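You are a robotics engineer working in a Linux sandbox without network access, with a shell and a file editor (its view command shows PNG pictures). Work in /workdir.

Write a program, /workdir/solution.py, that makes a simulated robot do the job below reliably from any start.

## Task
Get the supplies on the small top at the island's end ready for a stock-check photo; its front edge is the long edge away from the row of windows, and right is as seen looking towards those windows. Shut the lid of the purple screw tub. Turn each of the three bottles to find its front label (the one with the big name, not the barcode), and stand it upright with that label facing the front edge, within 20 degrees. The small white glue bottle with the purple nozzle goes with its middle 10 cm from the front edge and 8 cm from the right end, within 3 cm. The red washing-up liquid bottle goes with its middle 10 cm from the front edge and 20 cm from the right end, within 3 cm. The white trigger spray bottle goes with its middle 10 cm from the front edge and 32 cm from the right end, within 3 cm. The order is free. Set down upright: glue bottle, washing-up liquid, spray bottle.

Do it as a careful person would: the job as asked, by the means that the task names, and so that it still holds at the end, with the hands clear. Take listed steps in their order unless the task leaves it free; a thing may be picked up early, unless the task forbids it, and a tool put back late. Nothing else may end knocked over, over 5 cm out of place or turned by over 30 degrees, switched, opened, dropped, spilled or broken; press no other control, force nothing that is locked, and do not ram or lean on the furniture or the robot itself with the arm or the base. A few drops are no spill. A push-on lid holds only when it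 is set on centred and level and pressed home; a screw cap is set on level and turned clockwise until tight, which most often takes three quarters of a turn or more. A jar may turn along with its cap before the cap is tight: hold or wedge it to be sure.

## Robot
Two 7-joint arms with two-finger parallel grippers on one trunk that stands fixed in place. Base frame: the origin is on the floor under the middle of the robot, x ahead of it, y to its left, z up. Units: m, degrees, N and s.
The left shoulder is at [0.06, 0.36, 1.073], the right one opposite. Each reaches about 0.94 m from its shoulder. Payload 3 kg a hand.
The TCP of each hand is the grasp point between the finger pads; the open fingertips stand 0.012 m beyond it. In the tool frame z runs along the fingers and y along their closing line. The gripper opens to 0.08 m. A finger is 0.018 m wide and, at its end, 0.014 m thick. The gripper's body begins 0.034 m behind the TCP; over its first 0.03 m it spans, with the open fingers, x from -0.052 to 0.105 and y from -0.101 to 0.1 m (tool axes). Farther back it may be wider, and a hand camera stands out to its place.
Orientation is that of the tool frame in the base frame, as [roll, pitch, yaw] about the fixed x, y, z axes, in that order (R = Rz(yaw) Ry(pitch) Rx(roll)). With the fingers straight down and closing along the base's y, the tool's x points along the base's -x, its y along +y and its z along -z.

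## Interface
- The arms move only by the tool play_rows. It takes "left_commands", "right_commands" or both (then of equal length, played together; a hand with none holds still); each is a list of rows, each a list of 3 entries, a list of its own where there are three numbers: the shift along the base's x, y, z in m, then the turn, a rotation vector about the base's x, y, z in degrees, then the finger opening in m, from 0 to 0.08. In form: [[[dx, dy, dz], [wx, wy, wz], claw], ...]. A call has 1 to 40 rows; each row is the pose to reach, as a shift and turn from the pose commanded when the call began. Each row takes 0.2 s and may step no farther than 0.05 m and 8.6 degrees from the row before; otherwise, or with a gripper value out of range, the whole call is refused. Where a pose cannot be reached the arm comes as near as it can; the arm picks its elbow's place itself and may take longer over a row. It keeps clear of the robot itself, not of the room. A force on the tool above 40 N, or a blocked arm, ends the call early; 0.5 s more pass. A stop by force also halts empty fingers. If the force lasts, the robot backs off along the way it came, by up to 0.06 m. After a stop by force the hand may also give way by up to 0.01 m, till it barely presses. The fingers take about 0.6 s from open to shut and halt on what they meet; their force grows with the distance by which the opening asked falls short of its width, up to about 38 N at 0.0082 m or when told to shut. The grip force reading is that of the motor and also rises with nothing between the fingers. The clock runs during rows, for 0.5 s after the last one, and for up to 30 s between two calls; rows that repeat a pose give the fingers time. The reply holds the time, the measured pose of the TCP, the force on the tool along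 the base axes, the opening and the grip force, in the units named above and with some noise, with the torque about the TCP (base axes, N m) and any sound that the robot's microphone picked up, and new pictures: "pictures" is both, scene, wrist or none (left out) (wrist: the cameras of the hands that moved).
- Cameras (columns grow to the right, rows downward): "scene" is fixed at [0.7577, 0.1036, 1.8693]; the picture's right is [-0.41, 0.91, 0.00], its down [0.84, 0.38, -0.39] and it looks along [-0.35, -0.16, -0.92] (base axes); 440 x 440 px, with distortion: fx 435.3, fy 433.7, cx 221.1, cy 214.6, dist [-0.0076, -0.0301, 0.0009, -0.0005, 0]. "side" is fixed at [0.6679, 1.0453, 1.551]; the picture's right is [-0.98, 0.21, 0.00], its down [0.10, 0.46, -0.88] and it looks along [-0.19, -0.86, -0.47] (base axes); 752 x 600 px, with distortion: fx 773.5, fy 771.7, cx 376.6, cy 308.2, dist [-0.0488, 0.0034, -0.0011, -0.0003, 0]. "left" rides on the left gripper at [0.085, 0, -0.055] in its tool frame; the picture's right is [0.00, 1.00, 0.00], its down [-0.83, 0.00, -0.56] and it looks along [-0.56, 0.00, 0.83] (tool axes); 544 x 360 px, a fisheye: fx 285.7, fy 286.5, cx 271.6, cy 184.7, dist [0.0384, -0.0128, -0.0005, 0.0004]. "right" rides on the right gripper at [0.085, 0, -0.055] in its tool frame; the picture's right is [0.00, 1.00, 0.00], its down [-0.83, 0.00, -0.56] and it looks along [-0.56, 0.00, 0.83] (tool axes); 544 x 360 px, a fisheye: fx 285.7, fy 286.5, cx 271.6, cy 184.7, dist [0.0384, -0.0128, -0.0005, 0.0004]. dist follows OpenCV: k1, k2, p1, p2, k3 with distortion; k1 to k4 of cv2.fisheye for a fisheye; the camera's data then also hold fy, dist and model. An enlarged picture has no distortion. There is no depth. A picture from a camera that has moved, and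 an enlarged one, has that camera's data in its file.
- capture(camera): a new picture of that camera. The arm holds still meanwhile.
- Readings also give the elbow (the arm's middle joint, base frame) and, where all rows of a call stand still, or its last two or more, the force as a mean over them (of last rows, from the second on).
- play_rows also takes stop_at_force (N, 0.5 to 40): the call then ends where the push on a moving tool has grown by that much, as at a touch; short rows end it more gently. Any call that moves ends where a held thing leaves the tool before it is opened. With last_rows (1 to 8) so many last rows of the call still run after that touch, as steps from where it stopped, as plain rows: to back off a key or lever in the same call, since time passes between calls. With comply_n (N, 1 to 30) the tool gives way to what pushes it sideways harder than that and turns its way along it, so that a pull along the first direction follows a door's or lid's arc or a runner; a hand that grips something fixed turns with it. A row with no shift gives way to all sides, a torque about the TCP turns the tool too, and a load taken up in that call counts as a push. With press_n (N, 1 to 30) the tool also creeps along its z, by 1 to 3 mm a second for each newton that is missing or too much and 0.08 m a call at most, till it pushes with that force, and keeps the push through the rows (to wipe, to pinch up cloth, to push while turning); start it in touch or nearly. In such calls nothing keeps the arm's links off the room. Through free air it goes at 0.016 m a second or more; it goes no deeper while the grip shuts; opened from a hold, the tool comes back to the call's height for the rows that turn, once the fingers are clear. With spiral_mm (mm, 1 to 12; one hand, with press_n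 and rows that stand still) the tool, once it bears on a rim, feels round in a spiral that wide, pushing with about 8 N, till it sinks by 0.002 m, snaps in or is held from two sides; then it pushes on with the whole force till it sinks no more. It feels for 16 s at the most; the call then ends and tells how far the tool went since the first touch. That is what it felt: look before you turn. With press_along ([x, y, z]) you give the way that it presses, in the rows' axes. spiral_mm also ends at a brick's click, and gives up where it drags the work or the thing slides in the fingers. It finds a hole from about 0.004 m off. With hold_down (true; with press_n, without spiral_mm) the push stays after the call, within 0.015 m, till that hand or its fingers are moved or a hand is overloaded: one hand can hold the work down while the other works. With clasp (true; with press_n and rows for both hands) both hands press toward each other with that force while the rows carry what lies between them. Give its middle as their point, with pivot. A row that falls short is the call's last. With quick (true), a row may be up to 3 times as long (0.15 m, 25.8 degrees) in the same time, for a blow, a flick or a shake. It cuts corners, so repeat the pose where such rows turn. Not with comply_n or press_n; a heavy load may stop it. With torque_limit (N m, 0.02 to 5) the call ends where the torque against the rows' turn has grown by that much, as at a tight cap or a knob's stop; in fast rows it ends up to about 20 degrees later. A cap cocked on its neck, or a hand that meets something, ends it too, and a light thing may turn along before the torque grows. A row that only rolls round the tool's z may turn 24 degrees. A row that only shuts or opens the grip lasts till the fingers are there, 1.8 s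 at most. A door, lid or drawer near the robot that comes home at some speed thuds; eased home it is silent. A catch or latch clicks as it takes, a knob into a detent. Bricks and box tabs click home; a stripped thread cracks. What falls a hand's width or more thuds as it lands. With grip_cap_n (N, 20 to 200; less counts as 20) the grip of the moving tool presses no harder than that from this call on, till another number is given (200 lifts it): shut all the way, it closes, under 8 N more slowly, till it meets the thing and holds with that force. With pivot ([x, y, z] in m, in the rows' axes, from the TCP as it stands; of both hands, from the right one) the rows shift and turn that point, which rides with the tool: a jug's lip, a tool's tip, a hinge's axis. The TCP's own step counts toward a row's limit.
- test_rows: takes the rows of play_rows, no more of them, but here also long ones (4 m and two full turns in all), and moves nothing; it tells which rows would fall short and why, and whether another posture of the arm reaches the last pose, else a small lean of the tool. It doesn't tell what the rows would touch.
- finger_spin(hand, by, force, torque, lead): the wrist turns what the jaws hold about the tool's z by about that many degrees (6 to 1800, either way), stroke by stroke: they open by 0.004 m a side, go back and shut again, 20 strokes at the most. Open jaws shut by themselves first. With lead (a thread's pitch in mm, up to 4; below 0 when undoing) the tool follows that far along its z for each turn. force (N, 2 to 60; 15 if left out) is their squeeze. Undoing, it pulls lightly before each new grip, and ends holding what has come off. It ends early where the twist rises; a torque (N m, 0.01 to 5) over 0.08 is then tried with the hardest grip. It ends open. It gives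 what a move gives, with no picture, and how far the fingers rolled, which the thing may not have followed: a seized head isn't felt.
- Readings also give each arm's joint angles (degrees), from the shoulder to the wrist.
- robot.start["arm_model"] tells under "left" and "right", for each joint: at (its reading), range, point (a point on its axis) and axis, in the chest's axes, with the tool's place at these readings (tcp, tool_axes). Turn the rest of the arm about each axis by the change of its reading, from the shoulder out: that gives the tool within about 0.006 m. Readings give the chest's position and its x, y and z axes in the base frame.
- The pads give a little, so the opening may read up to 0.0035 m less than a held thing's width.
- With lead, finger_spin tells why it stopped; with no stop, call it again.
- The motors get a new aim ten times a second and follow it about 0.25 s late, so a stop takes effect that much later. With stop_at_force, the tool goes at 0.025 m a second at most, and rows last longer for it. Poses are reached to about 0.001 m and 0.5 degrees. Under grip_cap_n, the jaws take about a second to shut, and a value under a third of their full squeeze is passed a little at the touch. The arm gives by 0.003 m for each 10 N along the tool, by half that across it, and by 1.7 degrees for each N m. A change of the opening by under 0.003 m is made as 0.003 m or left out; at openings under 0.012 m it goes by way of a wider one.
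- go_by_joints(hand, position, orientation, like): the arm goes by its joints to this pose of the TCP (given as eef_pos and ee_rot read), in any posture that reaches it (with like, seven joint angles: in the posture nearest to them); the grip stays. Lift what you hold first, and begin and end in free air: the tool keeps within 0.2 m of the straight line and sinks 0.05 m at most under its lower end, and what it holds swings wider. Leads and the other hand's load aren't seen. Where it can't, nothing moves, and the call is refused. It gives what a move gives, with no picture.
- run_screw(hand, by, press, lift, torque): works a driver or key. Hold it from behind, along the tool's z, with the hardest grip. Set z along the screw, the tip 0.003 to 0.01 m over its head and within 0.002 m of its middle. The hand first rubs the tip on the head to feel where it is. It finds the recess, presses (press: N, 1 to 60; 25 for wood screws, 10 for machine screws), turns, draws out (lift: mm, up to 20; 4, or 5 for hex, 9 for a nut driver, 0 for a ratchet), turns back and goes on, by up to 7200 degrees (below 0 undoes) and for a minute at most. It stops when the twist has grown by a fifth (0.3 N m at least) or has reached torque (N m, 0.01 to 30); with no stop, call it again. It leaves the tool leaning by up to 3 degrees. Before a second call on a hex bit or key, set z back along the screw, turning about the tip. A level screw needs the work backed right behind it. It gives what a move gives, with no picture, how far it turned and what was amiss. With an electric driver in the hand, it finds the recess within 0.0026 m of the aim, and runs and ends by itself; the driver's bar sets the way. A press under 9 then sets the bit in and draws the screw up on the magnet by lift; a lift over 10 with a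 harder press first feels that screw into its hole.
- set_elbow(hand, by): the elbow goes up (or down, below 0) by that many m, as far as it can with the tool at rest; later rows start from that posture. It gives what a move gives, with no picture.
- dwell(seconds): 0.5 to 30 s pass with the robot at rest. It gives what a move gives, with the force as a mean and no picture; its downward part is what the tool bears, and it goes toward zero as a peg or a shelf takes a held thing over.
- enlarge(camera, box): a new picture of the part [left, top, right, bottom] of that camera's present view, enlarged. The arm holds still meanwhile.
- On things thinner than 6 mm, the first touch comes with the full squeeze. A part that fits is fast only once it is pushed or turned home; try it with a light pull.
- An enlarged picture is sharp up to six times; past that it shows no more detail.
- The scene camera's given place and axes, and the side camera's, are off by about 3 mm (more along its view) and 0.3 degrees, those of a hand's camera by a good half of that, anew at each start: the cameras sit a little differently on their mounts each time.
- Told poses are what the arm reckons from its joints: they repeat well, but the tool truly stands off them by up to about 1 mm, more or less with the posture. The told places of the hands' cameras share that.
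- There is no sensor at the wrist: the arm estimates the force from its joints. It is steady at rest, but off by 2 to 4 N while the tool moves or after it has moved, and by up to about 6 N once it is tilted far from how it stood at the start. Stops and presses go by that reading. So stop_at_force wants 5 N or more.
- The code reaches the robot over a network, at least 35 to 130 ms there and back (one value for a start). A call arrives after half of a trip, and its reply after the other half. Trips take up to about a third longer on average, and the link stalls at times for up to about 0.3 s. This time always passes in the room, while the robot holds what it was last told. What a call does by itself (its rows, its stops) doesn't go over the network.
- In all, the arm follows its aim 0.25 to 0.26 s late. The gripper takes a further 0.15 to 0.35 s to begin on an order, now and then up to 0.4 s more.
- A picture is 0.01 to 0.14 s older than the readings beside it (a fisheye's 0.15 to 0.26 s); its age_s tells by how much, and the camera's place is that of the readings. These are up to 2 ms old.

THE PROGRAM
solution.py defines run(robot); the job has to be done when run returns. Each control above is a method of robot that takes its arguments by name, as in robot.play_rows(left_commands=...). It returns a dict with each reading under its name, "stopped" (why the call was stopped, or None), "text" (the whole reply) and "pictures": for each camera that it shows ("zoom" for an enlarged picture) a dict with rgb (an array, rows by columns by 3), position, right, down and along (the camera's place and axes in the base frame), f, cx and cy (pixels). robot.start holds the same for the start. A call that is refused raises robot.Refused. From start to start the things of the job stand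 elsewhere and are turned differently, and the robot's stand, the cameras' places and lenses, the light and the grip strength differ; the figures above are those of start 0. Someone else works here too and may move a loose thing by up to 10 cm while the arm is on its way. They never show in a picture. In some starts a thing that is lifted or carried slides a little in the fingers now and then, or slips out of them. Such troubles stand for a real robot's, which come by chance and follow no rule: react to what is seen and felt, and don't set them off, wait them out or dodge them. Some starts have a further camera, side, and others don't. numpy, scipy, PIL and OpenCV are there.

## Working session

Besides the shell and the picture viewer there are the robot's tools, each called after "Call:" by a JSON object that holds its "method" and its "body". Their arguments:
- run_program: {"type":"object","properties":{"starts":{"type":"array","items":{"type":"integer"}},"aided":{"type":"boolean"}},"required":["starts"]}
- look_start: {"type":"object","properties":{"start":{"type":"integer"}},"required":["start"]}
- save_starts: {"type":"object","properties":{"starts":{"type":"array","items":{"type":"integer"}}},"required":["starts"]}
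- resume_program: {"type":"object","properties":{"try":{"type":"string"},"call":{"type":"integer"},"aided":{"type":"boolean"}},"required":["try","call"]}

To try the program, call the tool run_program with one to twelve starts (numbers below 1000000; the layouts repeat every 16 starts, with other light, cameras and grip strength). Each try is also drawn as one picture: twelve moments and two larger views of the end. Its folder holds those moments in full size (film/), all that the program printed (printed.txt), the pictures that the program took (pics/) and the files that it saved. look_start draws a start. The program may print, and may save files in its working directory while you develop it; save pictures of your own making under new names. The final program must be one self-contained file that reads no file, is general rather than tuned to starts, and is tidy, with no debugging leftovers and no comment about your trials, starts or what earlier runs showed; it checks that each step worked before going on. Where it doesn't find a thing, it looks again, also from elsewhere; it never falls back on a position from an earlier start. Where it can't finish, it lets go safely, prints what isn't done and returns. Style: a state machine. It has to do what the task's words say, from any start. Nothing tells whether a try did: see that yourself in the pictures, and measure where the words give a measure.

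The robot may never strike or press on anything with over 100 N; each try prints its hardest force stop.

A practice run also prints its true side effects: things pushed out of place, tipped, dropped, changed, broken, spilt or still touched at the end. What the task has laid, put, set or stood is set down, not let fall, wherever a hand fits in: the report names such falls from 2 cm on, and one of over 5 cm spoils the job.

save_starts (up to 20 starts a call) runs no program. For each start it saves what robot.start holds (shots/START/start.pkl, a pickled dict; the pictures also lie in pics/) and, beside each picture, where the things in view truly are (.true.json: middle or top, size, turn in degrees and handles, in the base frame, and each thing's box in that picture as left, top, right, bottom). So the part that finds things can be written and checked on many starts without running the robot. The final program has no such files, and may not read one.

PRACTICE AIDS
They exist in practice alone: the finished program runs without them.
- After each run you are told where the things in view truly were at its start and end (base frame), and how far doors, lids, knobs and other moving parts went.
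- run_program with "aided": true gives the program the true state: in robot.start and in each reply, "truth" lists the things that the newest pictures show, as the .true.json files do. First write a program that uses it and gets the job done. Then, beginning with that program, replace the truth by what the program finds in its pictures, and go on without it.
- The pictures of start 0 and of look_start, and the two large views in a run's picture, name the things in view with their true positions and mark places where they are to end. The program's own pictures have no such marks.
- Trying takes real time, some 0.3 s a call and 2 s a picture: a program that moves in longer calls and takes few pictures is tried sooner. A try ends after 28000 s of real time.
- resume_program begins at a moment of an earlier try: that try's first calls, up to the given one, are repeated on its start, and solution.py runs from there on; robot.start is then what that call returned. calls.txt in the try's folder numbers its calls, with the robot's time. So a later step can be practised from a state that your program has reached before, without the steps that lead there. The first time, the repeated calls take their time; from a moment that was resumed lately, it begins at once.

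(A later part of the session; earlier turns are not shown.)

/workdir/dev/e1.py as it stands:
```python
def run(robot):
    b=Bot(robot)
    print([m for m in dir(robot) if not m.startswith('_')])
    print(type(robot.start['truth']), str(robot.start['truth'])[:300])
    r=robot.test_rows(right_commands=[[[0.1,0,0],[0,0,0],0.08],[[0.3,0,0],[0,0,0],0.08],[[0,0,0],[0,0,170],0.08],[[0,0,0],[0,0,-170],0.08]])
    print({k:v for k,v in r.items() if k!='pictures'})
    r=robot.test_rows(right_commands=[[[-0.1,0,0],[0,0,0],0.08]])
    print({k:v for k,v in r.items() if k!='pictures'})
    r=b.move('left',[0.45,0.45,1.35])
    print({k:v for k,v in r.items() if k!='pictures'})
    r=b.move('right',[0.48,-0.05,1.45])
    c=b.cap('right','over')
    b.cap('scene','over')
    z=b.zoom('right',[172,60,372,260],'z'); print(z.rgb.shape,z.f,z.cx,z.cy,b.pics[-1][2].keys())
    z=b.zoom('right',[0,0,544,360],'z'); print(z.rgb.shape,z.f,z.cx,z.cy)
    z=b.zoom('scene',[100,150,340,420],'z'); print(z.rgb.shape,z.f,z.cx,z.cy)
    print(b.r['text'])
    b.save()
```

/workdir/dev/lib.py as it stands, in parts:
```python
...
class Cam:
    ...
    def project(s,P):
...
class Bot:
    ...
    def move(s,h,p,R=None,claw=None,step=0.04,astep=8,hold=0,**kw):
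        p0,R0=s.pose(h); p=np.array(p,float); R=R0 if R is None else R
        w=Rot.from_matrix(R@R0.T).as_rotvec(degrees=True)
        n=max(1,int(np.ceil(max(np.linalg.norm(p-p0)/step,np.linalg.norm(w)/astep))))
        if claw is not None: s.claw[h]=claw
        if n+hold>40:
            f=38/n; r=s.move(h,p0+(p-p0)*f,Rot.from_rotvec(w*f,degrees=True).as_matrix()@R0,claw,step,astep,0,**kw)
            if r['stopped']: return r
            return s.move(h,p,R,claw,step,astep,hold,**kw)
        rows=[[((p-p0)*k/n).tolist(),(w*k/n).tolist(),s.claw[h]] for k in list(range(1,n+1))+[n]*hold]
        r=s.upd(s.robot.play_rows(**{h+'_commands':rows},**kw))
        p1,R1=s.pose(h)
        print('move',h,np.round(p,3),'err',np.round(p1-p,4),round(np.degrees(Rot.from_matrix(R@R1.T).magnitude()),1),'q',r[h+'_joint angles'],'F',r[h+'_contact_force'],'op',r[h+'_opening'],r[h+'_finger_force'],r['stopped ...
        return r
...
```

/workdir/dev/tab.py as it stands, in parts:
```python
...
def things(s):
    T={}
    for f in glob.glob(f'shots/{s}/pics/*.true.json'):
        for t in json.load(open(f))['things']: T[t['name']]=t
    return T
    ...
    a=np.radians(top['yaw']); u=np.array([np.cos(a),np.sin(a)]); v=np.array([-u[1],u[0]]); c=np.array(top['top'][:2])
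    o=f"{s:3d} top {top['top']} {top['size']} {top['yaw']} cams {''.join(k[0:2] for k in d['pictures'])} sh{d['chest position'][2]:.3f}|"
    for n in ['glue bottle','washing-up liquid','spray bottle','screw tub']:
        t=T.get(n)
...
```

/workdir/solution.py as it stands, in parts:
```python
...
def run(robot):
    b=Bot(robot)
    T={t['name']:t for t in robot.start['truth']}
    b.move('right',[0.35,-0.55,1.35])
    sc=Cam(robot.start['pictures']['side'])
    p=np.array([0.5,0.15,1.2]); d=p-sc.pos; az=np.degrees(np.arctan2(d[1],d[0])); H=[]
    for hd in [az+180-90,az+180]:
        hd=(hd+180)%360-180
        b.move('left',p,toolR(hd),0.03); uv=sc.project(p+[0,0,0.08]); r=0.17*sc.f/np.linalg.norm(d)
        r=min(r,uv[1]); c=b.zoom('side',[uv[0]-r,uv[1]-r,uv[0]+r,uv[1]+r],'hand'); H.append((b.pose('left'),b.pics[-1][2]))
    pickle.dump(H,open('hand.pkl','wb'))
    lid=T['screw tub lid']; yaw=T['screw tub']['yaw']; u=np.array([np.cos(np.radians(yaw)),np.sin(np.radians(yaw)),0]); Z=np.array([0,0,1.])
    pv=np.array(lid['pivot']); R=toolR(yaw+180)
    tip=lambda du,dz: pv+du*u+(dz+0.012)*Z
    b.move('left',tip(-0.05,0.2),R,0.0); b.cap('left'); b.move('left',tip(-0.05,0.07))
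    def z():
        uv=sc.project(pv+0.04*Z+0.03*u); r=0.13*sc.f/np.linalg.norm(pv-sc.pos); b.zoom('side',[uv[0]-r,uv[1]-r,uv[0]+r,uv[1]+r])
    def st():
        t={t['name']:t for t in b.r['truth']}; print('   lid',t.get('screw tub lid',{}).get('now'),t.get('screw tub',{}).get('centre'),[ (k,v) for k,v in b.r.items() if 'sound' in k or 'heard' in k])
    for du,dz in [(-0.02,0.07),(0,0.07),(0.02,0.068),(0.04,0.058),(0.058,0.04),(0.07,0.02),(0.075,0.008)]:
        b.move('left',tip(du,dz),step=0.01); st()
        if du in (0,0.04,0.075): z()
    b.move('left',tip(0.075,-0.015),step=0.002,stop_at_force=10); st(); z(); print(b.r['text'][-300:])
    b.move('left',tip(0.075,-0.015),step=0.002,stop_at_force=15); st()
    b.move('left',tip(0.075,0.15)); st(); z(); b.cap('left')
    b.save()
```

View /workdir/view/a.png

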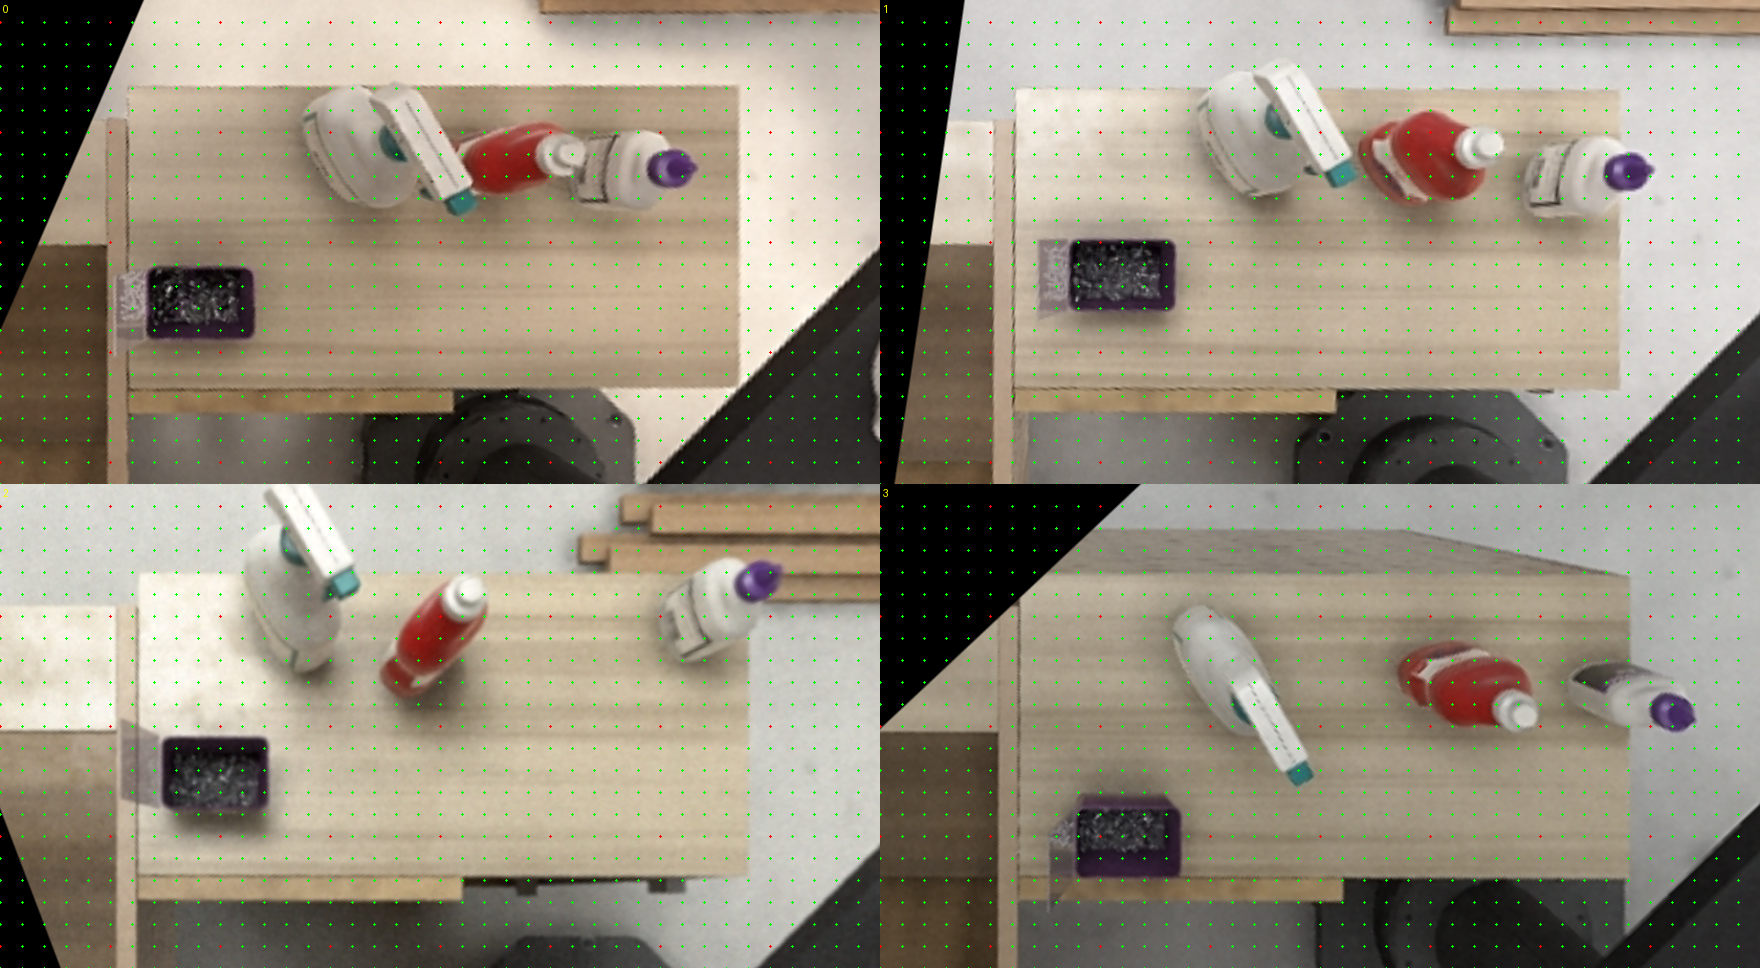

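```bash
cd /workdir
mkdir -p src; cat > src/p1_base.py <<'E'
"""Stand three bottles in a row with their front labels forward, and shut the screw tub.

The program is a state machine (see Job). It surveys the top with all its cameras by fitting
shape and colour models to the pictures, plans one step that keeps the hand clear of everything
else, looks again from close by, does the step, and surveys again to see whether it worked.
Lengths are in metres, angles in degrees and forces in newtons.
"""
import itertools
from collections import Counter, namedtuple

import cv2
import numpy as np
from scipy import ndimage
from scipy.spatial.transform import Rotation

GLUE, LIQUID, SPRAY, TUB = "glue bottle", "washing-up liquid", "spray bottle", "screw tub"
BOTTLES = (GLUE, LIQUID, SPRAY)
FROM_FRONT_EDGE = 0.10
FROM_RIGHT_END = {GLUE: 0.08, LIQUID: 0.20, SPRAY: 0.32}
PLACE_TOLERANCE, FACING_TOLERANCE = 0.012, 10.0

TOP_SIZE = np.array([0.553, 0.274])
LID_HINGE, LID_LENGTH, LID_WIDEST = np.array([-0.046, 0.0, 0.072]), 0.092, 115.0

UP = np.array([0.0, 0.0, 1.0])
SIDES = ("left", "right")


# ---------------------------------------------------------------------------------- geometry

def wrap(angle):
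    return (angle + 180.0) % 360.0 - 180.0


def unit(vectors):
    return vectors / (np.linalg.norm(vectors, axis=-1, keepdims=True) + 1e-12)


def bearing(vectors):
    return np.degrees(np.arctan2(vectors[..., 1], vectors[..., 0]))


def level(angle):
    """Horizontal unit vectors with the given bearings."""
    angle = np.radians(angle)
    return np.stack([np.cos(angle), np.sin(angle), np.zeros_like(angle)], -1)


def about_z(angle):
    x = level(angle)
    return np.stack([x, level(np.add(angle, 90.0)), np.broadcast_to(UP, x.shape)], -1)


def lattice(*axes):
    return np.stack(np.meshgrid(*axes, indexing="ij"), -1).reshape(-1, len(axes))


def spread(low, high, step):
    return np.linspace(low, high, int(np.ceil(abs(high - low) / step)) + 1)


def subdivide(waypoints, steps):
    """The polyline through the waypoints, with no step longer than `steps` in any coordinate."""
    points = [np.asarray(waypoints[0], float)]
    for a, b in zip(waypoints[:-1], waypoints[1:]):
        count = int(np.ceil(np.max(np.abs(np.subtract(b, a)) / steps)))
        points.extend(np.linspace(a, b, count + 1)[1:])
    return np.array(points)


class Top:
    """The top's frame: origin in its middle, x towards the right end, y towards the windows."""

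    def __init__(self, middle, yaw):
        self.middle, self.yaw, self.axes = np.array(middle, float), float(yaw), about_z(yaw)
        self.height = self.middle[2]

    def to_base(self, xy):
        return self.middle + np.asarray(xy) @ self.axes[:, :2].T

    def to_top(self, points):
        return (points - self.middle) @ self.axes[:, :2]

    def inset(self, points):
        """How far points lie inside the top's outline."""
        return np.min(TOP_SIZE / 2 - np.abs(self.to_top(points)), axis=-1)

    def spots(self, step, inset):
        return self.to_base(lattice(*(spread(inset - s / 2, s / 2 - inset, step) for s in TOP_SIZE)))

    def goal(self, name):
        place = self.to_base([TOP_SIZE[0] / 2 - FROM_RIGHT_END[name], FROM_FRONT_EDGE - TOP_SIZE[1] / 2])
        return np.array([*place, self.yaw])

E
cat > src/p2_shapes.py <<'E'

# ------------------------------------------------------------------------------------ shapes
# A thing's pose is [x, y, z, yaw] of the middle of its foot. Its own x runs along its width, and
# its front label faces its own -y.

RED, PURPLE, TEAL, DARK = range(4)
FRONT, BACK, AROUND = -1, 1, 0
GRAIN = 0.003


def loft(profile):
    """Surface samples (points, normals, areas) of a solid with closed ends whose rounded
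    sections are given as rows of height, half width, half depth and squareness."""
    rows = np.array(profile, float)
    rows = np.vstack([rows[0] * [1, 0, 0, 1], rows, rows[-1] * [1, 0, 0, 1]])
    rings = subdivide(rows, np.array([GRAIN, GRAIN, GRAIN, np.inf]))
    parts = []
    for lower, upper in zip(rings[:-1], rings[1:]):
        middle = (lower + upper) / 2
        around = np.linspace(0, 2 * np.pi, 4 * int(2 + 0.8 * (middle[1] + middle[2]) / GRAIN) + 1)
        c, s = np.cos(around), np.sin(around)

        def outline(z, a, b, n):
            r = (np.abs(c) ** n + np.abs(s) ** n) ** (-1 / n)
            return np.stack([a * r * c, b * r * s, np.full_like(c, z)], -1)

        low, high = outline(*lower), outline(*upper)
        across = np.cross(high[1:] - low[:-1], high[:-1] - low[1:]) / 2
        parts.append(((low[1:] + low[:-1] + high[1:] + high[:-1]) / 4, unit(across),
                      np.linalg.norm(across, axis=1)))
    return [np.concatenate(column) for column in zip(*parts)]


def block(low, high, grain=GRAIN):
    """Surface samples (points, normals, areas) of a box."""
    size = np.subtract(high, low)
    counts = np.ceil(size / grain).astype(int)
    cells = [a + (np.arange(n) + 0.5) * s / n for a, s, n in zip(low, size, counts)]
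    parts = []
    for axis, (face, sign) in itertools.product(range(3), ((low, -1), (high, 1))):
        points = lattice(*([face[k]] if k == axis else cells[k] for k in range(3)))
        area = np.prod(np.delete(size / counts, axis))
        parts.append((points, np.tile(sign * np.eye(3)[axis], (len(points), 1)), np.full(len(points), area)))
    return [np.concatenate(column) for column in zip(*parts)]


class Shape:
    """A thing's surface and its colours. Each part is a surface with a colour (None for white).
    Each patch of print is (face, half width, bottom, top, {colour: share}); later patches cover
    earlier ones."""

    def __init__(self, parts, patches=(), grip_height=None, grip_width=None, grip_headings=None):
        self.points, self.normals, self.areas = (np.concatenate([p[k] for p, _ in parts]) for k in range(3))
        self.paint = np.concatenate([np.tile(np.arange(4) == colour, (len(p[0]), 1)) for p, colour in parts])
        self.paint = self.paint.astype(float)
        x, y, z = self.points.T
        for face, half_width, bottom, top, shares in patches:
            inside = (face * y >= 0) & (np.abs(x) <= half_width) & (bottom <= z) & (z <= top)
            self.paint[inside] = [shares.get(colour, 0.0) for colour in range(4)]
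        self.height = z.max()
        self.grip_height, self.grip_width, self.grip_headings = grip_height, grip_width, grip_headings
        self.hull = self.points[np.unique(np.floor(self.points / 0.014), axis=0, return_index=True)[1]]


def placed(points, poses):
    """Points of a thing, in the base frame, at one pose or at each of many."""
    return points @ np.swapaxes(about_z(poses[..., 3]), -1, -2) + poses[..., None, :3]


def lid_points(angle):
    """Points of the tub's lid, in the tub's frame, when it stands open by that angle."""
    along, across = lattice(spread(0, LID_LENGTH, GRAIN), spread(-0.031, 0.031, GRAIN)).T
    angle = np.radians(angle)
    return LID_HINGE + np.stack([along * np.cos(angle), across, along * np.sin(angle)], -1)


SHAPES = {
    GLUE: Shape(
        [(loft([(0.0, 0.031, 0.019, 2.6), (0.005, 0.033, 0.021, 2.6), (0.095, 0.033, 0.021, 2.6),
                (0.126, 0.013, 0.012, 2.0), (0.131, 0.012, 0.012, 2.0)]), None),
         (loft([(0.131, 0.0145, 0.0145, 2), (0.146, 0.0145, 0.0145, 2), (0.150, 0.007, 0.007, 2),
                (0.174, 0.003, 0.003, 2)]), PURPLE)],
        [(FRONT, 0.029, 0.008, 0.068, {DARK: 0.9}), (FRONT, 0.029, 0.068, 0.085, {PURPLE: 0.7}),
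         (BACK, 0.027, 0.012, 0.078, {DARK: 0.7}), (BACK, 0.024, 0.015, 0.070, {})],
        grip_height=0.146, grip_width=0.029),
    LIQUID: Shape(
        [(loft([(0.0, 0.036, 0.023, 2.6), (0.005, 0.039, 0.025, 2.6), (0.03, 0.039, 0.025, 2.6),
                (0.065, 0.034, 0.022, 2.6), (0.105, 0.039, 0.025, 2.6), (0.128, 0.039, 0.025, 2.6),
                (0.193, 0.013, 0.013, 2.0)]), RED),
         (loft([(0.193, 0.015, 0.015, 2), (0.209, 0.015, 0.015, 2), (0.211, 0.0095, 0.0095, 2),
                (0.224, 0.009, 0.009, 2)]), None)],
        [(FRONT, 0.034, 0.045, 0.10, {}), (BACK, 0.031, 0.015, 0.088, {})],
        grip_height=0.201, grip_width=0.030),
    SPRAY: Shape(
        [(loft([(0.0, 0.050, 0.027, 2.6), (0.005, 0.0525, 0.029, 2.6), (0.10, 0.0525, 0.029, 2.6),
                (0.18, 0.0135, 0.0135, 2.0), (0.207, 0.0135, 0.0135, 2.0)]), None),
         (loft([(0.207, 0.016, 0.016, 2), (0.226, 0.016, 0.016, 2), (0.227, 0.011, 0.011, 2),
                (0.237, 0.011, 0.011, 2)]), TEAL),
         (block((-0.040, -0.012, 0.237), (0.040, 0.012, 0.268)), None),
         (block((-0.058, -0.008, 0.249), (-0.040, 0.008, 0.265)), TEAL),
         (block((-0.045, -0.006, 0.198), (-0.034, 0.006, 0.240)), TEAL)],
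        [(FRONT, 0.046, 0.010, 0.095, {TEAL: 0.7}),
         (BACK, 0.043, 0.012, 0.085, {TEAL: 0.8}), (BACK, 0.040, 0.015, 0.075, {})],
        grip_height=0.253, grip_width=0.024, grip_headings=(0.0, 180.0)),
    TUB: Shape([(loft([(0.0, 0.041, 0.027, 8), (0.070, 0.046, 0.031, 8)]), PURPLE)]),
}

# The hand in its tool frame: body, counterweight, camera with its stalk, and wrist.
HAND_BODY = np.concatenate([block(low, high, 0.016)[0] for low, high in [
    ((-0.022, -0.104, -0.060), (0.022, 0.104, -0.034)), ((-0.031, -0.104, -0.105), (0.031, 0.104, -0.060)),
    ((-0.053, -0.018, -0.083), (-0.030, 0.018, -0.044)), ((0.030, -0.006, -0.097), (0.078, 0.006, -0.070)),
    ((0.075, -0.015, -0.082), (0.111, 0.015, -0.044)), ((-0.045, -0.092, -0.155), (0.045, 0.092, -0.105))]])
OPEN_FINGERS = lattice([-0.009, 0.009], [-0.055, -0.04, 0.04, 0.055], spread(-0.034, 0.012, 0.016))
CAMERA_PLACE, CAMERA_LEAN = np.array([0.085, 0.0, -0.055]), 34.0

E
cat > src/p4_arm.py <<'E'

# -------------------------------------------------------------------------------------- arms
# A hand's pose is [x, y, z, heading, tilt]. With no tilt the fingers point straight down and the
# hand's camera looks along the heading; a tilt swings the fingers towards the heading. Headings
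# are not wrapped: they follow the wrist joint, which can't turn all the way round.

UPPER_ARM, FOREARM, FOREARM_BEND, WRIST_OFFSET, TOOL_LENGTH = 0.3266, 0.3928, 12.1, 0.088, 0.207
OPEN, SHUT = 0.08, 0.0
TRAVEL_STEP, CARRY_STEP, CAREFUL_STEP = (0.04, 8.0), (0.018, 6.0), (0.008, 3.0)


class Trouble(Exception):
    """A step did not go as planned; the state machine decides how to go on."""


def tool_axes(poses):
    ahead, tilt = level(poses[..., 3]), np.radians(poses[..., 4:5])
    z = np.sin(tilt) * ahead - np.cos(tilt) * UP
    y = np.cross(UP, ahead)
    return np.stack([np.cross(y, z), y, z], -1)


def on_tool(points, poses):
    """Points of the tool, in the base frame, at one pose or at each of many."""
    return points @ np.swapaxes(tool_axes(poses), -1, -2) + poses[..., None, :3]


def backed_off(pose, distance):
    """The pose drawn back along the fingers."""
    return pose - np.array([*tool_axes(pose)[:, 2] * distance, 0, 0])


def raised(pose, height):
    return pose + height * (np.arange(pose.shape[-1]) == 2)


class Link:
    """The connection to the robot, with the newest readings."""

    def __init__(self, robot):
        self.robot, self.readings = robot, dict(robot.start)

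    def call(self, control, **arguments):
        try:
            reply = getattr(self.robot, control)(**arguments)
        except self.robot.Refused as refusal:
            raise Trouble(f"{control} was refused: {refusal}") from refusal
        self.readings.update(reply)
        return reply


class Arm:
    def __init__(self, link, side):
        self.link, self.side = link, side
        self.sense = 1.0 if side == "left" else -1.0
        self.model = link.readings["arm_model"][side]
        self.chest = np.array(link.readings["chest position"])
        self.shoulder = self.chest + self.model["point"][0]
        self.claw = OPEN

    def read(self, name):
        return np.array(self.link.readings[f"{self.side}_{name}"], float)

    def axes(self):
        return Rotation.from_euler("xyz", self.read("ee_rot"), degrees=True).as_matrix()

    def pose(self):
        axes, position = self.axes(), self.read("eef_pos")
        rough = bearing(position - self.shoulder) + self.sense * self.read("joint angles")[6]
        heading = rough + wrap(bearing(axes[:, 1]) - 90.0 - rough)
        tilt = np.degrees(np.arctan2(axes[:, 2] @ level(heading), -axes[2, 2]))
        return np.array([*position, heading, tilt])

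    def joints(self):
        """Where the seven joints are now."""
        points, turn, shift = [], np.eye(3), self.chest
        for point, axis, change in zip(np.array(self.model["point"]), np.array(self.model["axis"]),
                                       self.read("joint angles") - self.model["at"]):
            points.append(turn @ point + shift)
            turn = turn @ Rotation.from_rotvec(axis * change, degrees=True).as_matrix()
            shift = points[-1] - turn @ point
        return np.array(points)

    def headings(self, position, heading):
        """The unwrapped forms of a heading that the wrist may take at that position."""
        low, high = self.model["range"][6]
        middle = bearing(position - self.shoulder) + self.sense * (low + high) / 2
        return middle + wrap(heading - middle)

    def slack(self, poses):
        """How far poses lie within the arm's reach and joint ranges, with the elbow up. A degree
        counts as a millimetre."""
        axes = tool_axes(poses)
        z = axes[..., 2]
        flange = poses[..., :3] - TOOL_LENGTH * z - self.shoulder
        forearm = unit(flange * [1, 1, 0])
        for _ in range(4):
            offset = unit(forearm - np.sum(forearm * z, -1, keepdims=True) * z)
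            wrist = flange - WRIST_OFFSET * offset
            span = np.linalg.norm(wrist, axis=-1)
            at_wrist = np.arccos(np.clip((span ** 2 + FOREARM ** 2 - UPPER_ARM ** 2) / (2 * span * FOREARM), -1, 1))
            pitch = (np.arcsin(wrist[..., 2] / span) - at_wrist - np.radians(FOREARM_BEND))[..., None]
            forearm = np.cos(pitch) * unit(wrist * [1, 1, 0]) + np.sin(pitch) * UP
        bend = np.degrees(np.arccos(np.clip(np.sum(forearm * z, -1), -1, 1)))
        rough = poses[..., 3] - bearing(wrist)
        roll = np.degrees(np.arctan2(-np.sum(offset * axes[..., 1], -1), -np.sum(offset * axes[..., 0], -1)))
        roll = self.sense * (rough + wrap(roll - rough))
        low, high = self.model["range"][6]
        angles = np.min([roll - low - 15, high - 15 - roll, bend - 20, 160 - bend], axis=0)
        return np.min([UPPER_ARM + FOREARM - 0.012 - span, span - 0.26,
                       np.linalg.norm(wrist[..., :2], axis=-1) - 0.16, angles / 1000], axis=0)

    def rows(self, poses):
        """Poses as rows for the robot: shifts and turns from where the hand is."""
        turns = Rotation.from_matrix(tool_axes(poses) @ self.axes().T).as_rotvec(degrees=True)
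        for k in range(1, len(turns)):
            if np.linalg.norm(turns[k] - turns[k - 1]) > 180:
                turns[k] -= 360 * unit(turns[k])
        return [[shift.tolist(), turn.tolist(), self.claw]
                for shift, turn in zip(poses[:, :3] - self.read("eef_pos"), turns)]

    def can_follow(self, waypoints):
        """Asks the robot whether it reaches all these poses, one after the other."""
        poses = subdivide([self.pose(), *waypoints], np.array([0.3, 0.3, 0.3, 60, 60]))[1:41]
        return "fall short" not in self.link.call("test_rows", **{f"{self.side}_commands": self.rows(poses)})["text"]

    def eased(self, waypoints, step):
        """Poses, one for each row, that start and stop gently at each waypoint."""
        poses, last = [], self.pose()
        for pose in waypoints:
            change = pose - last
            length = max(np.linalg.norm(change[:3]) / step[0], np.linalg.norm(change[3:]) / step[1])
            count = int(np.ceil(length)) + (2 if length > 1.5 else 0)
            pace = np.minimum(np.minimum(np.arange(1, count + 1), np.arange(count, 0, -1)), 2.5)
            poses.extend(last + change * share for share in np.cumsum(pace) / pace.sum())
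            last = pose
        return np.array(poses or [last])

    def play(self, poses, **options):
        return self.link.call("play_rows", **{f"{self.side}_commands": self.rows(poses)}, **options)

    def follow(self, waypoints, step=TRAVEL_STEP, **options):
        """Moves through the waypoints. Returns the last reply; it tells if the move was stopped."""
        poses = self.eased(waypoints, step)
        for part in np.array_split(poses, int(np.ceil(len(poses) / 40))):
            reply = self.play(part, **options)
            if reply["stopped"]:
                break
        return reply

    def go(self, waypoints, step=TRAVEL_STEP, **options):
        """Moves through the waypoints and checks that the hand got to the last one."""
        for _ in range(2):
            reply = self.follow(waypoints, step, **options)
            if reply["stopped"]:
                raise Trouble(f"the {self.side} hand was stopped: {reply['stopped']}")
            miss = self.pose() - waypoints[-1]
            if np.linalg.norm(miss[:3]) < 0.005 and np.linalg.norm(miss[3:]) < 3:
                return
            waypoints = waypoints[-1:]
        raise Trouble(f"the {self.side} hand did not get to its place")

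    def set_claw(self, opening):
        """Opens or shuts the fingers on the spot and returns the gap between them."""
        self.claw = opening
        self.link.call("play_rows", **{f"{self.side}_commands": [[[0, 0, 0], [0, 0, 0], opening]] * 3})
        return float(self.read("opening"))

E
cat > src/p5_plan.py <<'E'

# ---------------------------------------------------------------------------------- planning

LIFT, HOVER, TRAVEL_HEIGHT = 0.015, 0.075, 0.33
LEAST_GAP, AMPLE_GAP = 0.012, 0.035
CHECK_STEP = np.array([0.015, 0.015, 0.015, 8.0, 8.0])

# `poses` are the hand's: for a carry from the grip to the release, for the lid along its swing.
Plan = namedtuple("Plan", "merit name arm poses")


class Space:
    """Distances to the nearest obstacle, up to a little more than an ample gap."""
    CELL, FAR = 0.005, 0.05

    def __init__(self, obstacles):
        points = np.concatenate(obstacles)
        self.low = points.min(0) - self.FAR
        cells = np.rint((points - self.low) / self.CELL).astype(int)
        free = np.ones(cells.max(0) + int(self.FAR / self.CELL) + 1, bool)
        free[tuple(cells.T)] = False
        self.field = np.minimum(ndimage.distance_transform_edt(free) * self.CELL, self.FAR)

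    def gap(self, points):
        """The least distance within each set of points."""
        cells = np.clip(np.rint((points - self.low) / self.CELL).astype(int), 0, np.array(self.field.shape) - 1)
        return self.field[cells[..., 0], cells[..., 1], cells[..., 2]].min(-1)


class Planner:
    """Chooses hand, grip and way for a step, given where everything stands."""

    def __init__(self, arms, top, poses, lid_angle):
        self.arms, self.top, self.poses, self.lid_angle = arms, top, poses, lid_angle
        self.spaces = {}

    def space(self, without):
        if without not in self.spaces:
            obstacles = [placed(SHAPES[name].points, pose) for name, pose in self.poses.items() if name != without]
            if without != TUB and TUB in self.poses:
                obstacles.append(placed(lid_points(self.lid_angle), self.poses[TUB]))
            self.spaces[without] = Space(obstacles or [self.top.middle[None]])
        return self.spaces[without]

    def overhead(self, pose):
        """The pose at travelling height above a hover pose."""
        lowest = on_tool(HAND_BODY, pose)[:, 2].min() - pose[2]
        return raised(pose, max(0.0, self.top.height + TRAVEL_HEIGHT + max(0.0, -lowest) - pose[2]))

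    def way_out(self, pose):
        hover = backed_off(pose, HOVER)
        return [pose, hover, self.overhead(hover)]

    def hand_gap(self, arm, waypoints, space, fingers=True):
        """The least gap that the hand keeps along the waypoints; below zero if out of reach."""
        poses = subdivide(waypoints, CHECK_STEP)
        slack = arm.slack(poses).min()
        if slack < 0:
            return slack
        points = np.vstack([HAND_BODY, OPEN_FINGERS]) if fingers else HAND_BODY
        return min(space.gap(on_tool(points, poses)).min(), LEAST_GAP + slack, AMPLE_GAP)

    @staticmethod
    def grip_height(shape, heading, tilt):
        """The shape's own grip height, raised as far as a tilted hand needs to clear its top."""
        for height in shape.grip_height + np.arange(0, 0.012, 0.001):
            x, _, z = ((shape.points - height * UP) @ tool_axes(np.array([0, 0, 0, heading, tilt]))).T
            if not np.any((z < -0.0295) & (np.abs(x) < 0.024)):
                break
        return height

    def grips(self, name):
        """Every (gap, arm, pose) with which a hand can come down on the bottle and take it."""
        shape, pose = SHAPES[name], self.poses[name]
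        for turn, tilt in itertools.product(shape.grip_headings or np.arange(0, 360, 15.0), (0, 15, -15, 27, 38)):
            position = pose[:3] + UP * self.grip_height(shape, turn, tilt)
            for arm in self.arms:
                grip = np.array([*position, arm.headings(position, pose[3] + turn), tilt])
                gap = self.hand_gap(arm, self.way_out(grip), self.space(name))
                if gap >= LEAST_GAP:
                    yield gap, arm, grip

    def routes(self, name, end):
        """Every (merit, gap, waypoints) by which the bottle itself gets to the end pose, low over
        the top: straight, or by way of a spot where it is turned."""
        start = self.poses[name]
        spots = [start[:3], end[:3], *self.top.spots(0.045, 0.05)]
        found = []
        for route in [[start, end]] + [[start, [*s, start[3]], [*s, end[3]], end] for s in spots]:
            route = np.array(route)
            gap = min(self.space(name).gap(placed(SHAPES[name].hull, subdivide(route, CHECK_STEP[:4]))).min(), AMPLE_GAP)
            if gap >= min(LEAST_GAP, self.space(name).gap(placed(SHAPES[name].hull, start))):
                cost = 0.02 * np.linalg.norm(np.diff(route[:, :3], axis=0), axis=1).sum() + 0.0005 * len(route)
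                found.append((cost, gap, route))
        return sorted(found, key=lambda route: route[0] - route[1])

    def carries(self, name, ends):
        """Plans, best first, that carry the bottle to any of the (worth, end pose) given."""
        start, space = self.poses[name], self.space(name)
        options = []
        for (gap, arm, grip), (worth, end) in itertools.product(list(self.grips(name)), ends):
            release = grip + np.append(end - start, 0)
            gap = min(gap, self.hand_gap(arm, self.way_out(release), space))
            if gap >= LEAST_GAP:
                reach = np.linalg.norm(grip[:2] - arm.shoulder[:2])
                options.append((worth - 0.0004 * abs(grip[4]) - 0.00002 * abs(end[3] - start[3]) - 0.01 * reach,
                                gap, arm, grip, end))
        plans, routes = [], {}
        for worth, end_gap, arm, grip, end in sorted(options, key=lambda option: -option[0] - option[1]):
            if len(plans) >= 4 and plans[3].merit > worth + end_gap - 0.008:
                break
            if tuple(end) not in routes:
                routes[tuple(end)] = self.routes(name, end)
            best = None
            for cost, gap, route in routes[tuple(end)]:
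                if best and best.merit >= worth + min(gap, end_gap) - cost:
                    continue
                poses = grip + np.pad(route - start, ((0, 0), (0, 1)))
                hand_gap = self.hand_gap(arm, poses, space, fingers=False)
                merit = worth + min(gap, end_gap, hand_gap) - cost
                if hand_gap >= LEAST_GAP and (best is None or merit > best.merit):
                    best = Plan(merit, name, arm, poses)
            if best:
                plans = sorted(plans + [best], key=lambda plan: -plan.merit)
        return plans

    def to_goal(self, name):
        """Plans that bring the bottle to its goal, turned either way round."""
        start, goal = self.poses[name], self.top.goal(name)
        turn = wrap(goal[3] - start[3])
        return self.carries(name, [(0.0, np.array([*goal[:2], start[2], start[3] + by]))
                                   for by in (turn, turn - np.copysign(360, turn))])

    def lid_swings(self):
        """Plans, best first, for the shut fingers to swing the lid over from behind."""
        tub = self.poses[TUB]
        swing = LID_HINGE + np.array([(-0.062, 0, 0.076), (0.0, 0, 0.080), (0.035, 0, 0.072), (0.060, 0, 0.050),
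                                      (0.074, 0, 0.028), (0.078, 0, 0.012)])
        plans = []
        for arm, turn, tilt in itertools.product(self.arms, np.arange(0, 360, 30.0), (0, 12, -12, 24, -24)):
            heading = arm.headings(tub[:3], tub[3] + turn)
            poses = np.array([[*point, heading, tilt] for point in placed(swing, tub)])
            waypoints = [*self.way_out(poses[0])[::-1], *poses[1:-1], *self.way_out(poses[-1])]
            gap = self.hand_gap(arm, waypoints, self.space(TUB))
            if gap >= LEAST_GAP:
                reach = np.linalg.norm(tub[:2] - arm.shoulder[:2])
                plans.append(Plan(gap - 0.0004 * abs(tilt) - 0.01 * reach - 0.002 * (turn % 180 != 0), TUB, arm, poses))
        return sorted(plans, key=lambda plan: -plan.merit)

E
cat > dev/plantest.py <<'E'
import sys,time,pickle; sys.path.insert(0,'dev')
from tab import things
exec(''.join(open(f'src/{p}.py').read() for p in ['p1_base','p2_shapes','p4_arm','p5_plan']))
class R: pass
for s in range(16):
    r=R(); r.start=pickle.load(open(f'shots/{s}/start.pkl','rb')); link=Link(r); arms=[Arm(link,x) for x in SIDES]
    T=things(s); top=Top(T['island return top']['top'],T['island return top']['yaw'])
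    poses={n:np.array([*T[n]['centre'][:2],0.87,T[n]['yaw']]) for n in SHAPES}; lid=105; todo=[GLUE,LIQUID,SPRAY,TUB]; t0=time.time(); o=f'{s:2d}'
    while todo:
        P=Planner(arms,top,poses,lid); c={n:(P.lid_swings() if n==TUB else P.to_goal(n)) for n in todo}
        ok=[n for n in todo if c[n]]
        if not ok: o+=f' STUCK {todo}'; break
        n=max(ok,key=lambda n:c[n][0].merit); p=c[n][0]; todo.remove(n)
        o+=f" | {n[:4]} {p.merit*1000:.0f} {p.arm.side[0]} t{p.poses[0,4]:.0f} r{p.poses[-1,3]-p.poses[0,3]:.0f} n{len(p.poses)}"
        if n==TUB: lid=0
        else: poses={**poses,n:top.goal(n)}
    print(o,f'{time.time()-t0:.0f}s')
print({n:(len(s.points),len(s.hull)) for n,s in SHAPES.items()},len(HAND_BODY))
E
python3 dev/plantest.py
```

```text
 0 | scre 29 l t0 r0 n6 | glue 25 r t0 r-124 n2 | wash 24 r t0 r-96 n2 | spra 15 r t0 r-120 n2 2s
 1 | glue 25 r t0 r-81 n2 | scre 21 l t12 r0 n6 | spra 21 r t0 r-120 n4 | wash -2 r t-15 r-200 n4 2s
 2 | scre 28 l t0 r0 n6 | wash 25 l t0 r-81 n2 | glue 20 l t0 r192 n4 | spra 19 l t0 r-120 n2 2s
 3 | glue 26 r t0 r-74 n2 | wash 25 r t0 r51 n2 | scre 17 l t12 r0 n6 | spra 9 l t15 r-120 n2 2s
 4 | wash 25 r t0 r-31 n2 | scre 21 l t12 r0 n6 | glue 20 r t0 r-185 n2 | spra 9 r t-15 r-120 n2 2s
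 5 | scre 28 l t0 r0 n6 | wash 27 r t0 r-10 n2 | spra 16 r t0 r-120 n2 | glue 14 r t0 r-196 n2 3s
 6 | glue 24 r t0 r-87 n2 | wash 22 r t0 r-108 n2 | scre 14 l t12 r0 n6 | spra -0 r t-15 r-120 n2 2s
 7 | scre 24 l t0 r0 n6 | wash 23 r t0 r165 n2 | glue 24 r t0 r-188 n2 | spra 9 l t15 r-120 n2 3s
 8 | glue 24 l t0 r9 n2 | wash 24 r t0 r68 n2 | scre 18 l t12 r0 n6 | spra 7 l t15 r-120 n4 2s
 9 | scre 27 l t0 r0 n6 | wash 27 l t0 r4 n2 | glue 23 l t0 r111 n4 | spra 19 l t0 r-120 n2 2s
10 | glue 27 r t0 r22 n2 | wash 24 r t0 r117 n2 | scre 18 l t12 r0 n6 | spra 8 r t-15 r-120 n2 2s
11 | scre 28 l t0 r0 n6 | wash 27 r t0 r-72 n2 | glue 23 l t0 r2 n2 | spra 16 r t0 r-120 n2 2s
12 | glue 24 r t0 r-88 n4 | wash 24 r t0 r-130 n2 | scre 17 l t12 r0 n6 | spra 9 l t15 r-120 n2 2s
13 | glue 25 r t0 r-106 n2 | wash 22 r t0 r-47 n2 | scre 16 l t12 r0 n6 | spra 3 l t27 r-120 n2 2s
14 | glue 26 r t0 r-75 n2 | wash 22 r t0 r140 n2 | scre 20 l t12 r0 n6 | spra 13 r t0 r-120 n2 2s
15 | glue 26 r t0 r-87 n2 | wash 22 r t0 r78 n2 | scre 3 l t12 r0 n6 | spra -5 l t27 r-120 n4 2s
{'glue bottle': (3592, 156), 'washing-up liquid': (5580, 244), 'spray bottle': (8446, 390), 'screw tub': (3344, 168)} 742
```

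```bash
cd /workdir; cat > src/p6_job.py <<'E'

# ----------------------------------------------------------------------------- state machine

ORDER_BONUS = {TUB: 0.004, GLUE: 0.004, LIQUID: 0.0, SPRAY: -0.025}
MOST_TRIES, MOST_STEPS = 7, 40
PRESS_FORCES = (12, 22, 30, 37)


class Job:
    """Each state is a method that does one thing, checks it and returns the next state."""

    def __init__(self, robot):
        self.link = Link(robot)
        self.arms = [Arm(self.link, side) for side in SIDES]
        self.eyes = Eyes(self.link, self.arms)
        self.plan = None
        self.lid_clicked = False
        self.tries = Counter()

    def run(self):
        state = self.clear_view
        while state:
            try:
                state = state()
            except Trouble as trouble:
                print(f"{state.__name__}: {trouble}")
                self.tries["trouble"] += 1
                state = self.recover if self.tries["trouble"] < 20 else None

    def viewpoint(self, arm, place, target):
        """The hand's pose that puts its camera at that place, looking at the target."""
        sight = unit(target - place)
        pose = np.array([0, 0, 0, arm.headings(place, bearing(sight)), np.degrees(np.arccos(-sight[2])) - CAMERA_LEAN])
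        pose[:3] = place - tool_axes(pose) @ CAMERA_PLACE
        return pose

    def park(self, arm):
        middle = self.eyes.middle()
        place = arm.shoulder + 0.42 * level(bearing(middle - arm.shoulder) + 75 * arm.sense) + 0.25 * UP
        arm.go([self.viewpoint(arm, place, middle + 0.1 * UP)])

    def clear_view(self):
        for arm in self.arms:
            pose = arm.pose()
            arm.go([raised(pose, max(0.0, 1.22 - pose[2]))])
            self.park(arm)
        return self.survey

    def survey(self):
        self.eyes.survey(self)
        return self.choose

    def undone(self):
        top, poses = self.eyes.top, self.eyes.poses
        names = [] if self.lid_clicked else [TUB]
        for name in BOTTLES:
            miss = poses[name] - top.goal(name)
            if np.linalg.norm(miss[:2]) > PLACE_TOLERANCE or abs(wrap(miss[3])) > FACING_TOLERANCE:
                names.append(name)
        return names

    def choose(self):
        undone = [name for name in self.undone() if self.tries[name] < MOST_TRIES]
        if not undone:
            return self.finish
        planner = Planner(self.arms, self.eyes.top, self.eyes.poses, self.eyes.lid_angle)
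        plans = [plan for name in undone for plan in (planner.lid_swings() if name == TUB else planner.to_goal(name))[:4]]
        for plan in sorted(plans, key=lambda plan: -plan.merit - ORDER_BONUS[plan.name]):
            way_in, way_out = planner.way_out(plan.poses[0])[::-1], planner.way_out(plan.poses[-1])
            if plan.arm.can_follow([*way_in, *raised(plan.poses, LIFT), *way_out]):
                self.plan, self.planner = plan, planner
                self.tries[plan.name] += 1
                return self.approach
        return self.finish

    def approach(self):
        name, arm, poses = self.plan[1:]
        arm.claw = SHUT if name == TUB else OPEN
        arm.go(self.planner.way_out(poses[0])[:0:-1])
        before = self.eyes.poses[name]
        if not self.eyes.confirm(arm, name):
            return self.withdraw
        change = self.eyes.poses[name] - before
        if name == TUB:
            poses[:, :3] += change[:3]
            return self.swing_lid
        poses[0, :4] += change
        return self.grip

    def grip(self):
        name, arm, poses = self.plan[1:]
        arm.go([backed_off(poses[0], 0.05)])
        arm.go([poses[0]], CAREFUL_STEP, stop_at_force=9)
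        gap = arm.set_claw(SHUT)
        if abs(gap - SHAPES[name].grip_width) > 0.007:
            raise Trouble(f"the fingers closed to {gap:.3f} m on the {name}")
        return self.carry

    def carry(self):
        name, arm, poses = self.plan[1:]
        arm.go([raised(poses[0], LIFT)], CAREFUL_STEP)
        self.eyes.held(arm, name)
        arm.go(raised(poses[1:], LIFT), CARRY_STEP)
        self.eyes.held(arm, name)
        return self.set_down

    def set_down(self):
        name, arm, poses = self.plan[1:]
        arm.follow([raised(poses[-1], -0.003)], CAREFUL_STEP, stop_at_force=12)
        arm.set_claw(OPEN)
        return self.withdraw

    def swing_lid(self):
        arm, poses = self.plan[2:]
        arm.go([poses[0]], CAREFUL_STEP, stop_at_force=9)
        reply = arm.follow(raised(poses[1:], 0.004), CAREFUL_STEP)
        self.lid_clicked = "click" in str(reply.get("heard"))
        return self.press_lid

    def press_lid(self):
        arm, poses = self.plan[2:]
        for force in PRESS_FORCES:
            reply = arm.follow([raised(poses[-1], -0.02)], (0.002, 3.0), stop_at_force=force)
            if "click" in str(reply.get("heard")):
                self.lid_clicked = True
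            if self.lid_clicked:
                break
            arm.go([raised(poses[-1], 0.006)], CAREFUL_STEP)
        return self.withdraw

    def withdraw(self):
        arm = self.plan.arm
        arm.go(self.planner.way_out(arm.pose())[1:2], CARRY_STEP)
        self.eyes.held(arm, self.plan.name)
        arm.go([self.planner.overhead(arm.pose())])
        self.park(arm)
        return self.survey

    def recover(self):
        self.plan.arm.set_claw(OPEN)
        return self.withdraw

    def finish(self):
        print("not done:", self.undone())


def run(robot):
    Job(robot).run()
E
cat > dev/eyes_truth.py <<'E'
import pickle
from lib_cam import Cam
class Eyes:
    def __init__(s,link,arms):
        s.link,s.arms=link,arms; s.shots=[]; s.n=0; s.read()
    def read(s):
        T=DEV['T']; t=T['island return top']; s.top=Top(t['top'],t['yaw'])
        s.poses={n:np.array([*T[n]['centre'][:2],0.87,T[n]['yaw']]) for n in SHAPES}; s.lid_angle=T['screw tub lid']['now']
    def middle(s): return s.top.middle
    def keep(s,tag,cam,p):
        s.shots.append(dict(tag=tag,cam=cam,pic=p,truth=dict(DEV['T']),n=s.n,readings={k:v for k,v in s.link.readings.items() if k not in('pictures','truth','text')}))
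        DEV['shots']=s.shots
    def cap(s,cam,tag):
        p=s.link.call('capture',camera=cam)['pictures'][cam]; s.keep(tag,cam,p); return p
    def zoom(s,cam,p,tag):
        c=Cam(p); H,W=p['rgb'].shape[:2]
        uv=c.project(s.top.to_base(lattice([-.32,.32],[-.17,.17])).repeat(2,0)+np.tile([[0,0,0],[0,0,.24]],(4,1)))
        m=(uv.min(0)+uv.max(0))/2; r=min((uv.max(0)-uv.min(0)).max()/2,H/2); m=np.clip(m,r,[W-r,H-r])
        z=s.link.call('enlarge',camera=cam,box=[int(x) for x in [*(m-r),*(m+r)]])['pictures']['zoom']; s.keep(tag,cam+'_zoom',z)
    def survey(s,job):
        s.n+=1
        for cam in s.link.robot.start['pictures']:
            if s.n>1 and cam=='side': continue
            p=s.cap(cam,'survey')
            if s.n==1 or cam in SIDES: s.zoom(cam,p,'survey')
        if s.n==1 or not (s.read() or job.undone()):
            for off in ([0,45] if s.n==1 else [0]):
                best=[]
                for arm in s.arms:
                    for da in [0,15,-15,30,-30]:
                        d=0.26 if off==0 else 0.12
                        q=job.viewpoint(arm,s.top.middle+d*level(s.top.yaw-90+off+da)+0.5*UP,s.top.middle+0.05*UP)
                        if arm.slack(q)>0.01: best.append((abs(da)+10*abs(np.linalg.norm(q[:2]-arm.shoulder[:2])-0.4),arm,q))
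                if best:
                    _,arm,q=min(best,key=lambda b:b[0]); arm.go([q]); s.cap(arm.side,'front'); job.park(arm)
        s.read()
    def confirm(s,arm,name):
        s.cap(arm.side,'hover '+name); s.cap('scene','hover '+name); old=s.poses; s.read()
        return all(np.linalg.norm(old[n][:2]-s.poses[n][:2])<0.01 for n in old)
    def held(s,arm,name):
        s.cap(arm.side,'held '+name)
E
cat > dev/wrap.py <<'E'

# ---- dev wrapper
import sys as _sys, pickle as _pickle, time as _time
DEV={'T':{},'shots':[]}
_log=open('log.txt','w')
def dlog(*a): print(*a,file=_log); _log.flush()
def _truth(r):
    for t in r.get('truth') or []:
        o=DEV['T'].get(t['name']); DEV['T'][t['name']]=t
        if o and 'centre' in t and (np.linalg.norm(np.subtract(o['centre'],t['centre']))>0.0015 or abs(o.get('yaw',0)-t.get('yaw',0))>1 or o.get('tilt')!=t.get('tilt') or abs(o.get('now',0)-t.get('now',0))>0.5):
            if 'trigger' in t['name'] and abs(o['now']-t['now'])<0.5: continue
            dlog('        TRUTH',t['name'],t['centre'],'yaw',t.get('yaw'),'tilt',t.get('tilt'),t.get('now',''))
_call=Link.call
def _logged(self,control,**a):
    r=_call(self,control,**a); DEV['calls']=DEV.get('calls',0)+1
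    f=_sys._getframe(1); st=''
    while f:
        if f.f_code.co_qualname.startswith('Job.') and f.f_code.co_name!='run': st=f.f_code.co_name
        f=f.f_back
    h='left' if 'left_commands' in a or a.get('hand')=='left' else 'right'
    if control in('play_rows','dwell','go_by_joints'):
        dlog(f"{DEV['calls']:3d} {r['time_s']:6.1f} {st:10s} {h[0]} n{len(a.get(h+'_commands',[]))}",r[h+'_eef_pos'],[round(x) for x in r[h+'_ee_rot']],'F',r[h+'_contact_force'],'op',r[h+'_opening'],r[h+'_finger_force'],'q',[round(x) for x in r[h+'_joint angles']],r.get('heard') or '',r['stopped'] or '')
    elif control=='test_rows' and 'short' in r['text']: dlog(DEV['calls'],st,r['text'][:200])
    _truth(r); return r
Link.call=_logged
_run=run
def run(robot):
    _truth(robot.start); t0=_time.time()
    try: _run(robot)
    finally:
        _pickle.dump(DEV['shots'],open('shots.pkl','wb')); dlog('real',_time.time()-t0,'cpu',_time.process_time())
E
cat > dev/build_aided.sh <<'E'
cd /workdir; (cat src/p1_base.py src/p2_shapes.py src/p4_arm.py src/p5_plan.py; sed -n '/^class Cam/,/^def toolR/p' dev/lib.py | sed '$d'; grep -v lib_cam dev/eyes_truth.py; cat src/p6_job.py dev/wrap.py) > solution.py
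E
sh dev/build_aided.sh; python3 -m py_compile solution.py
```

```text
(no output)
```

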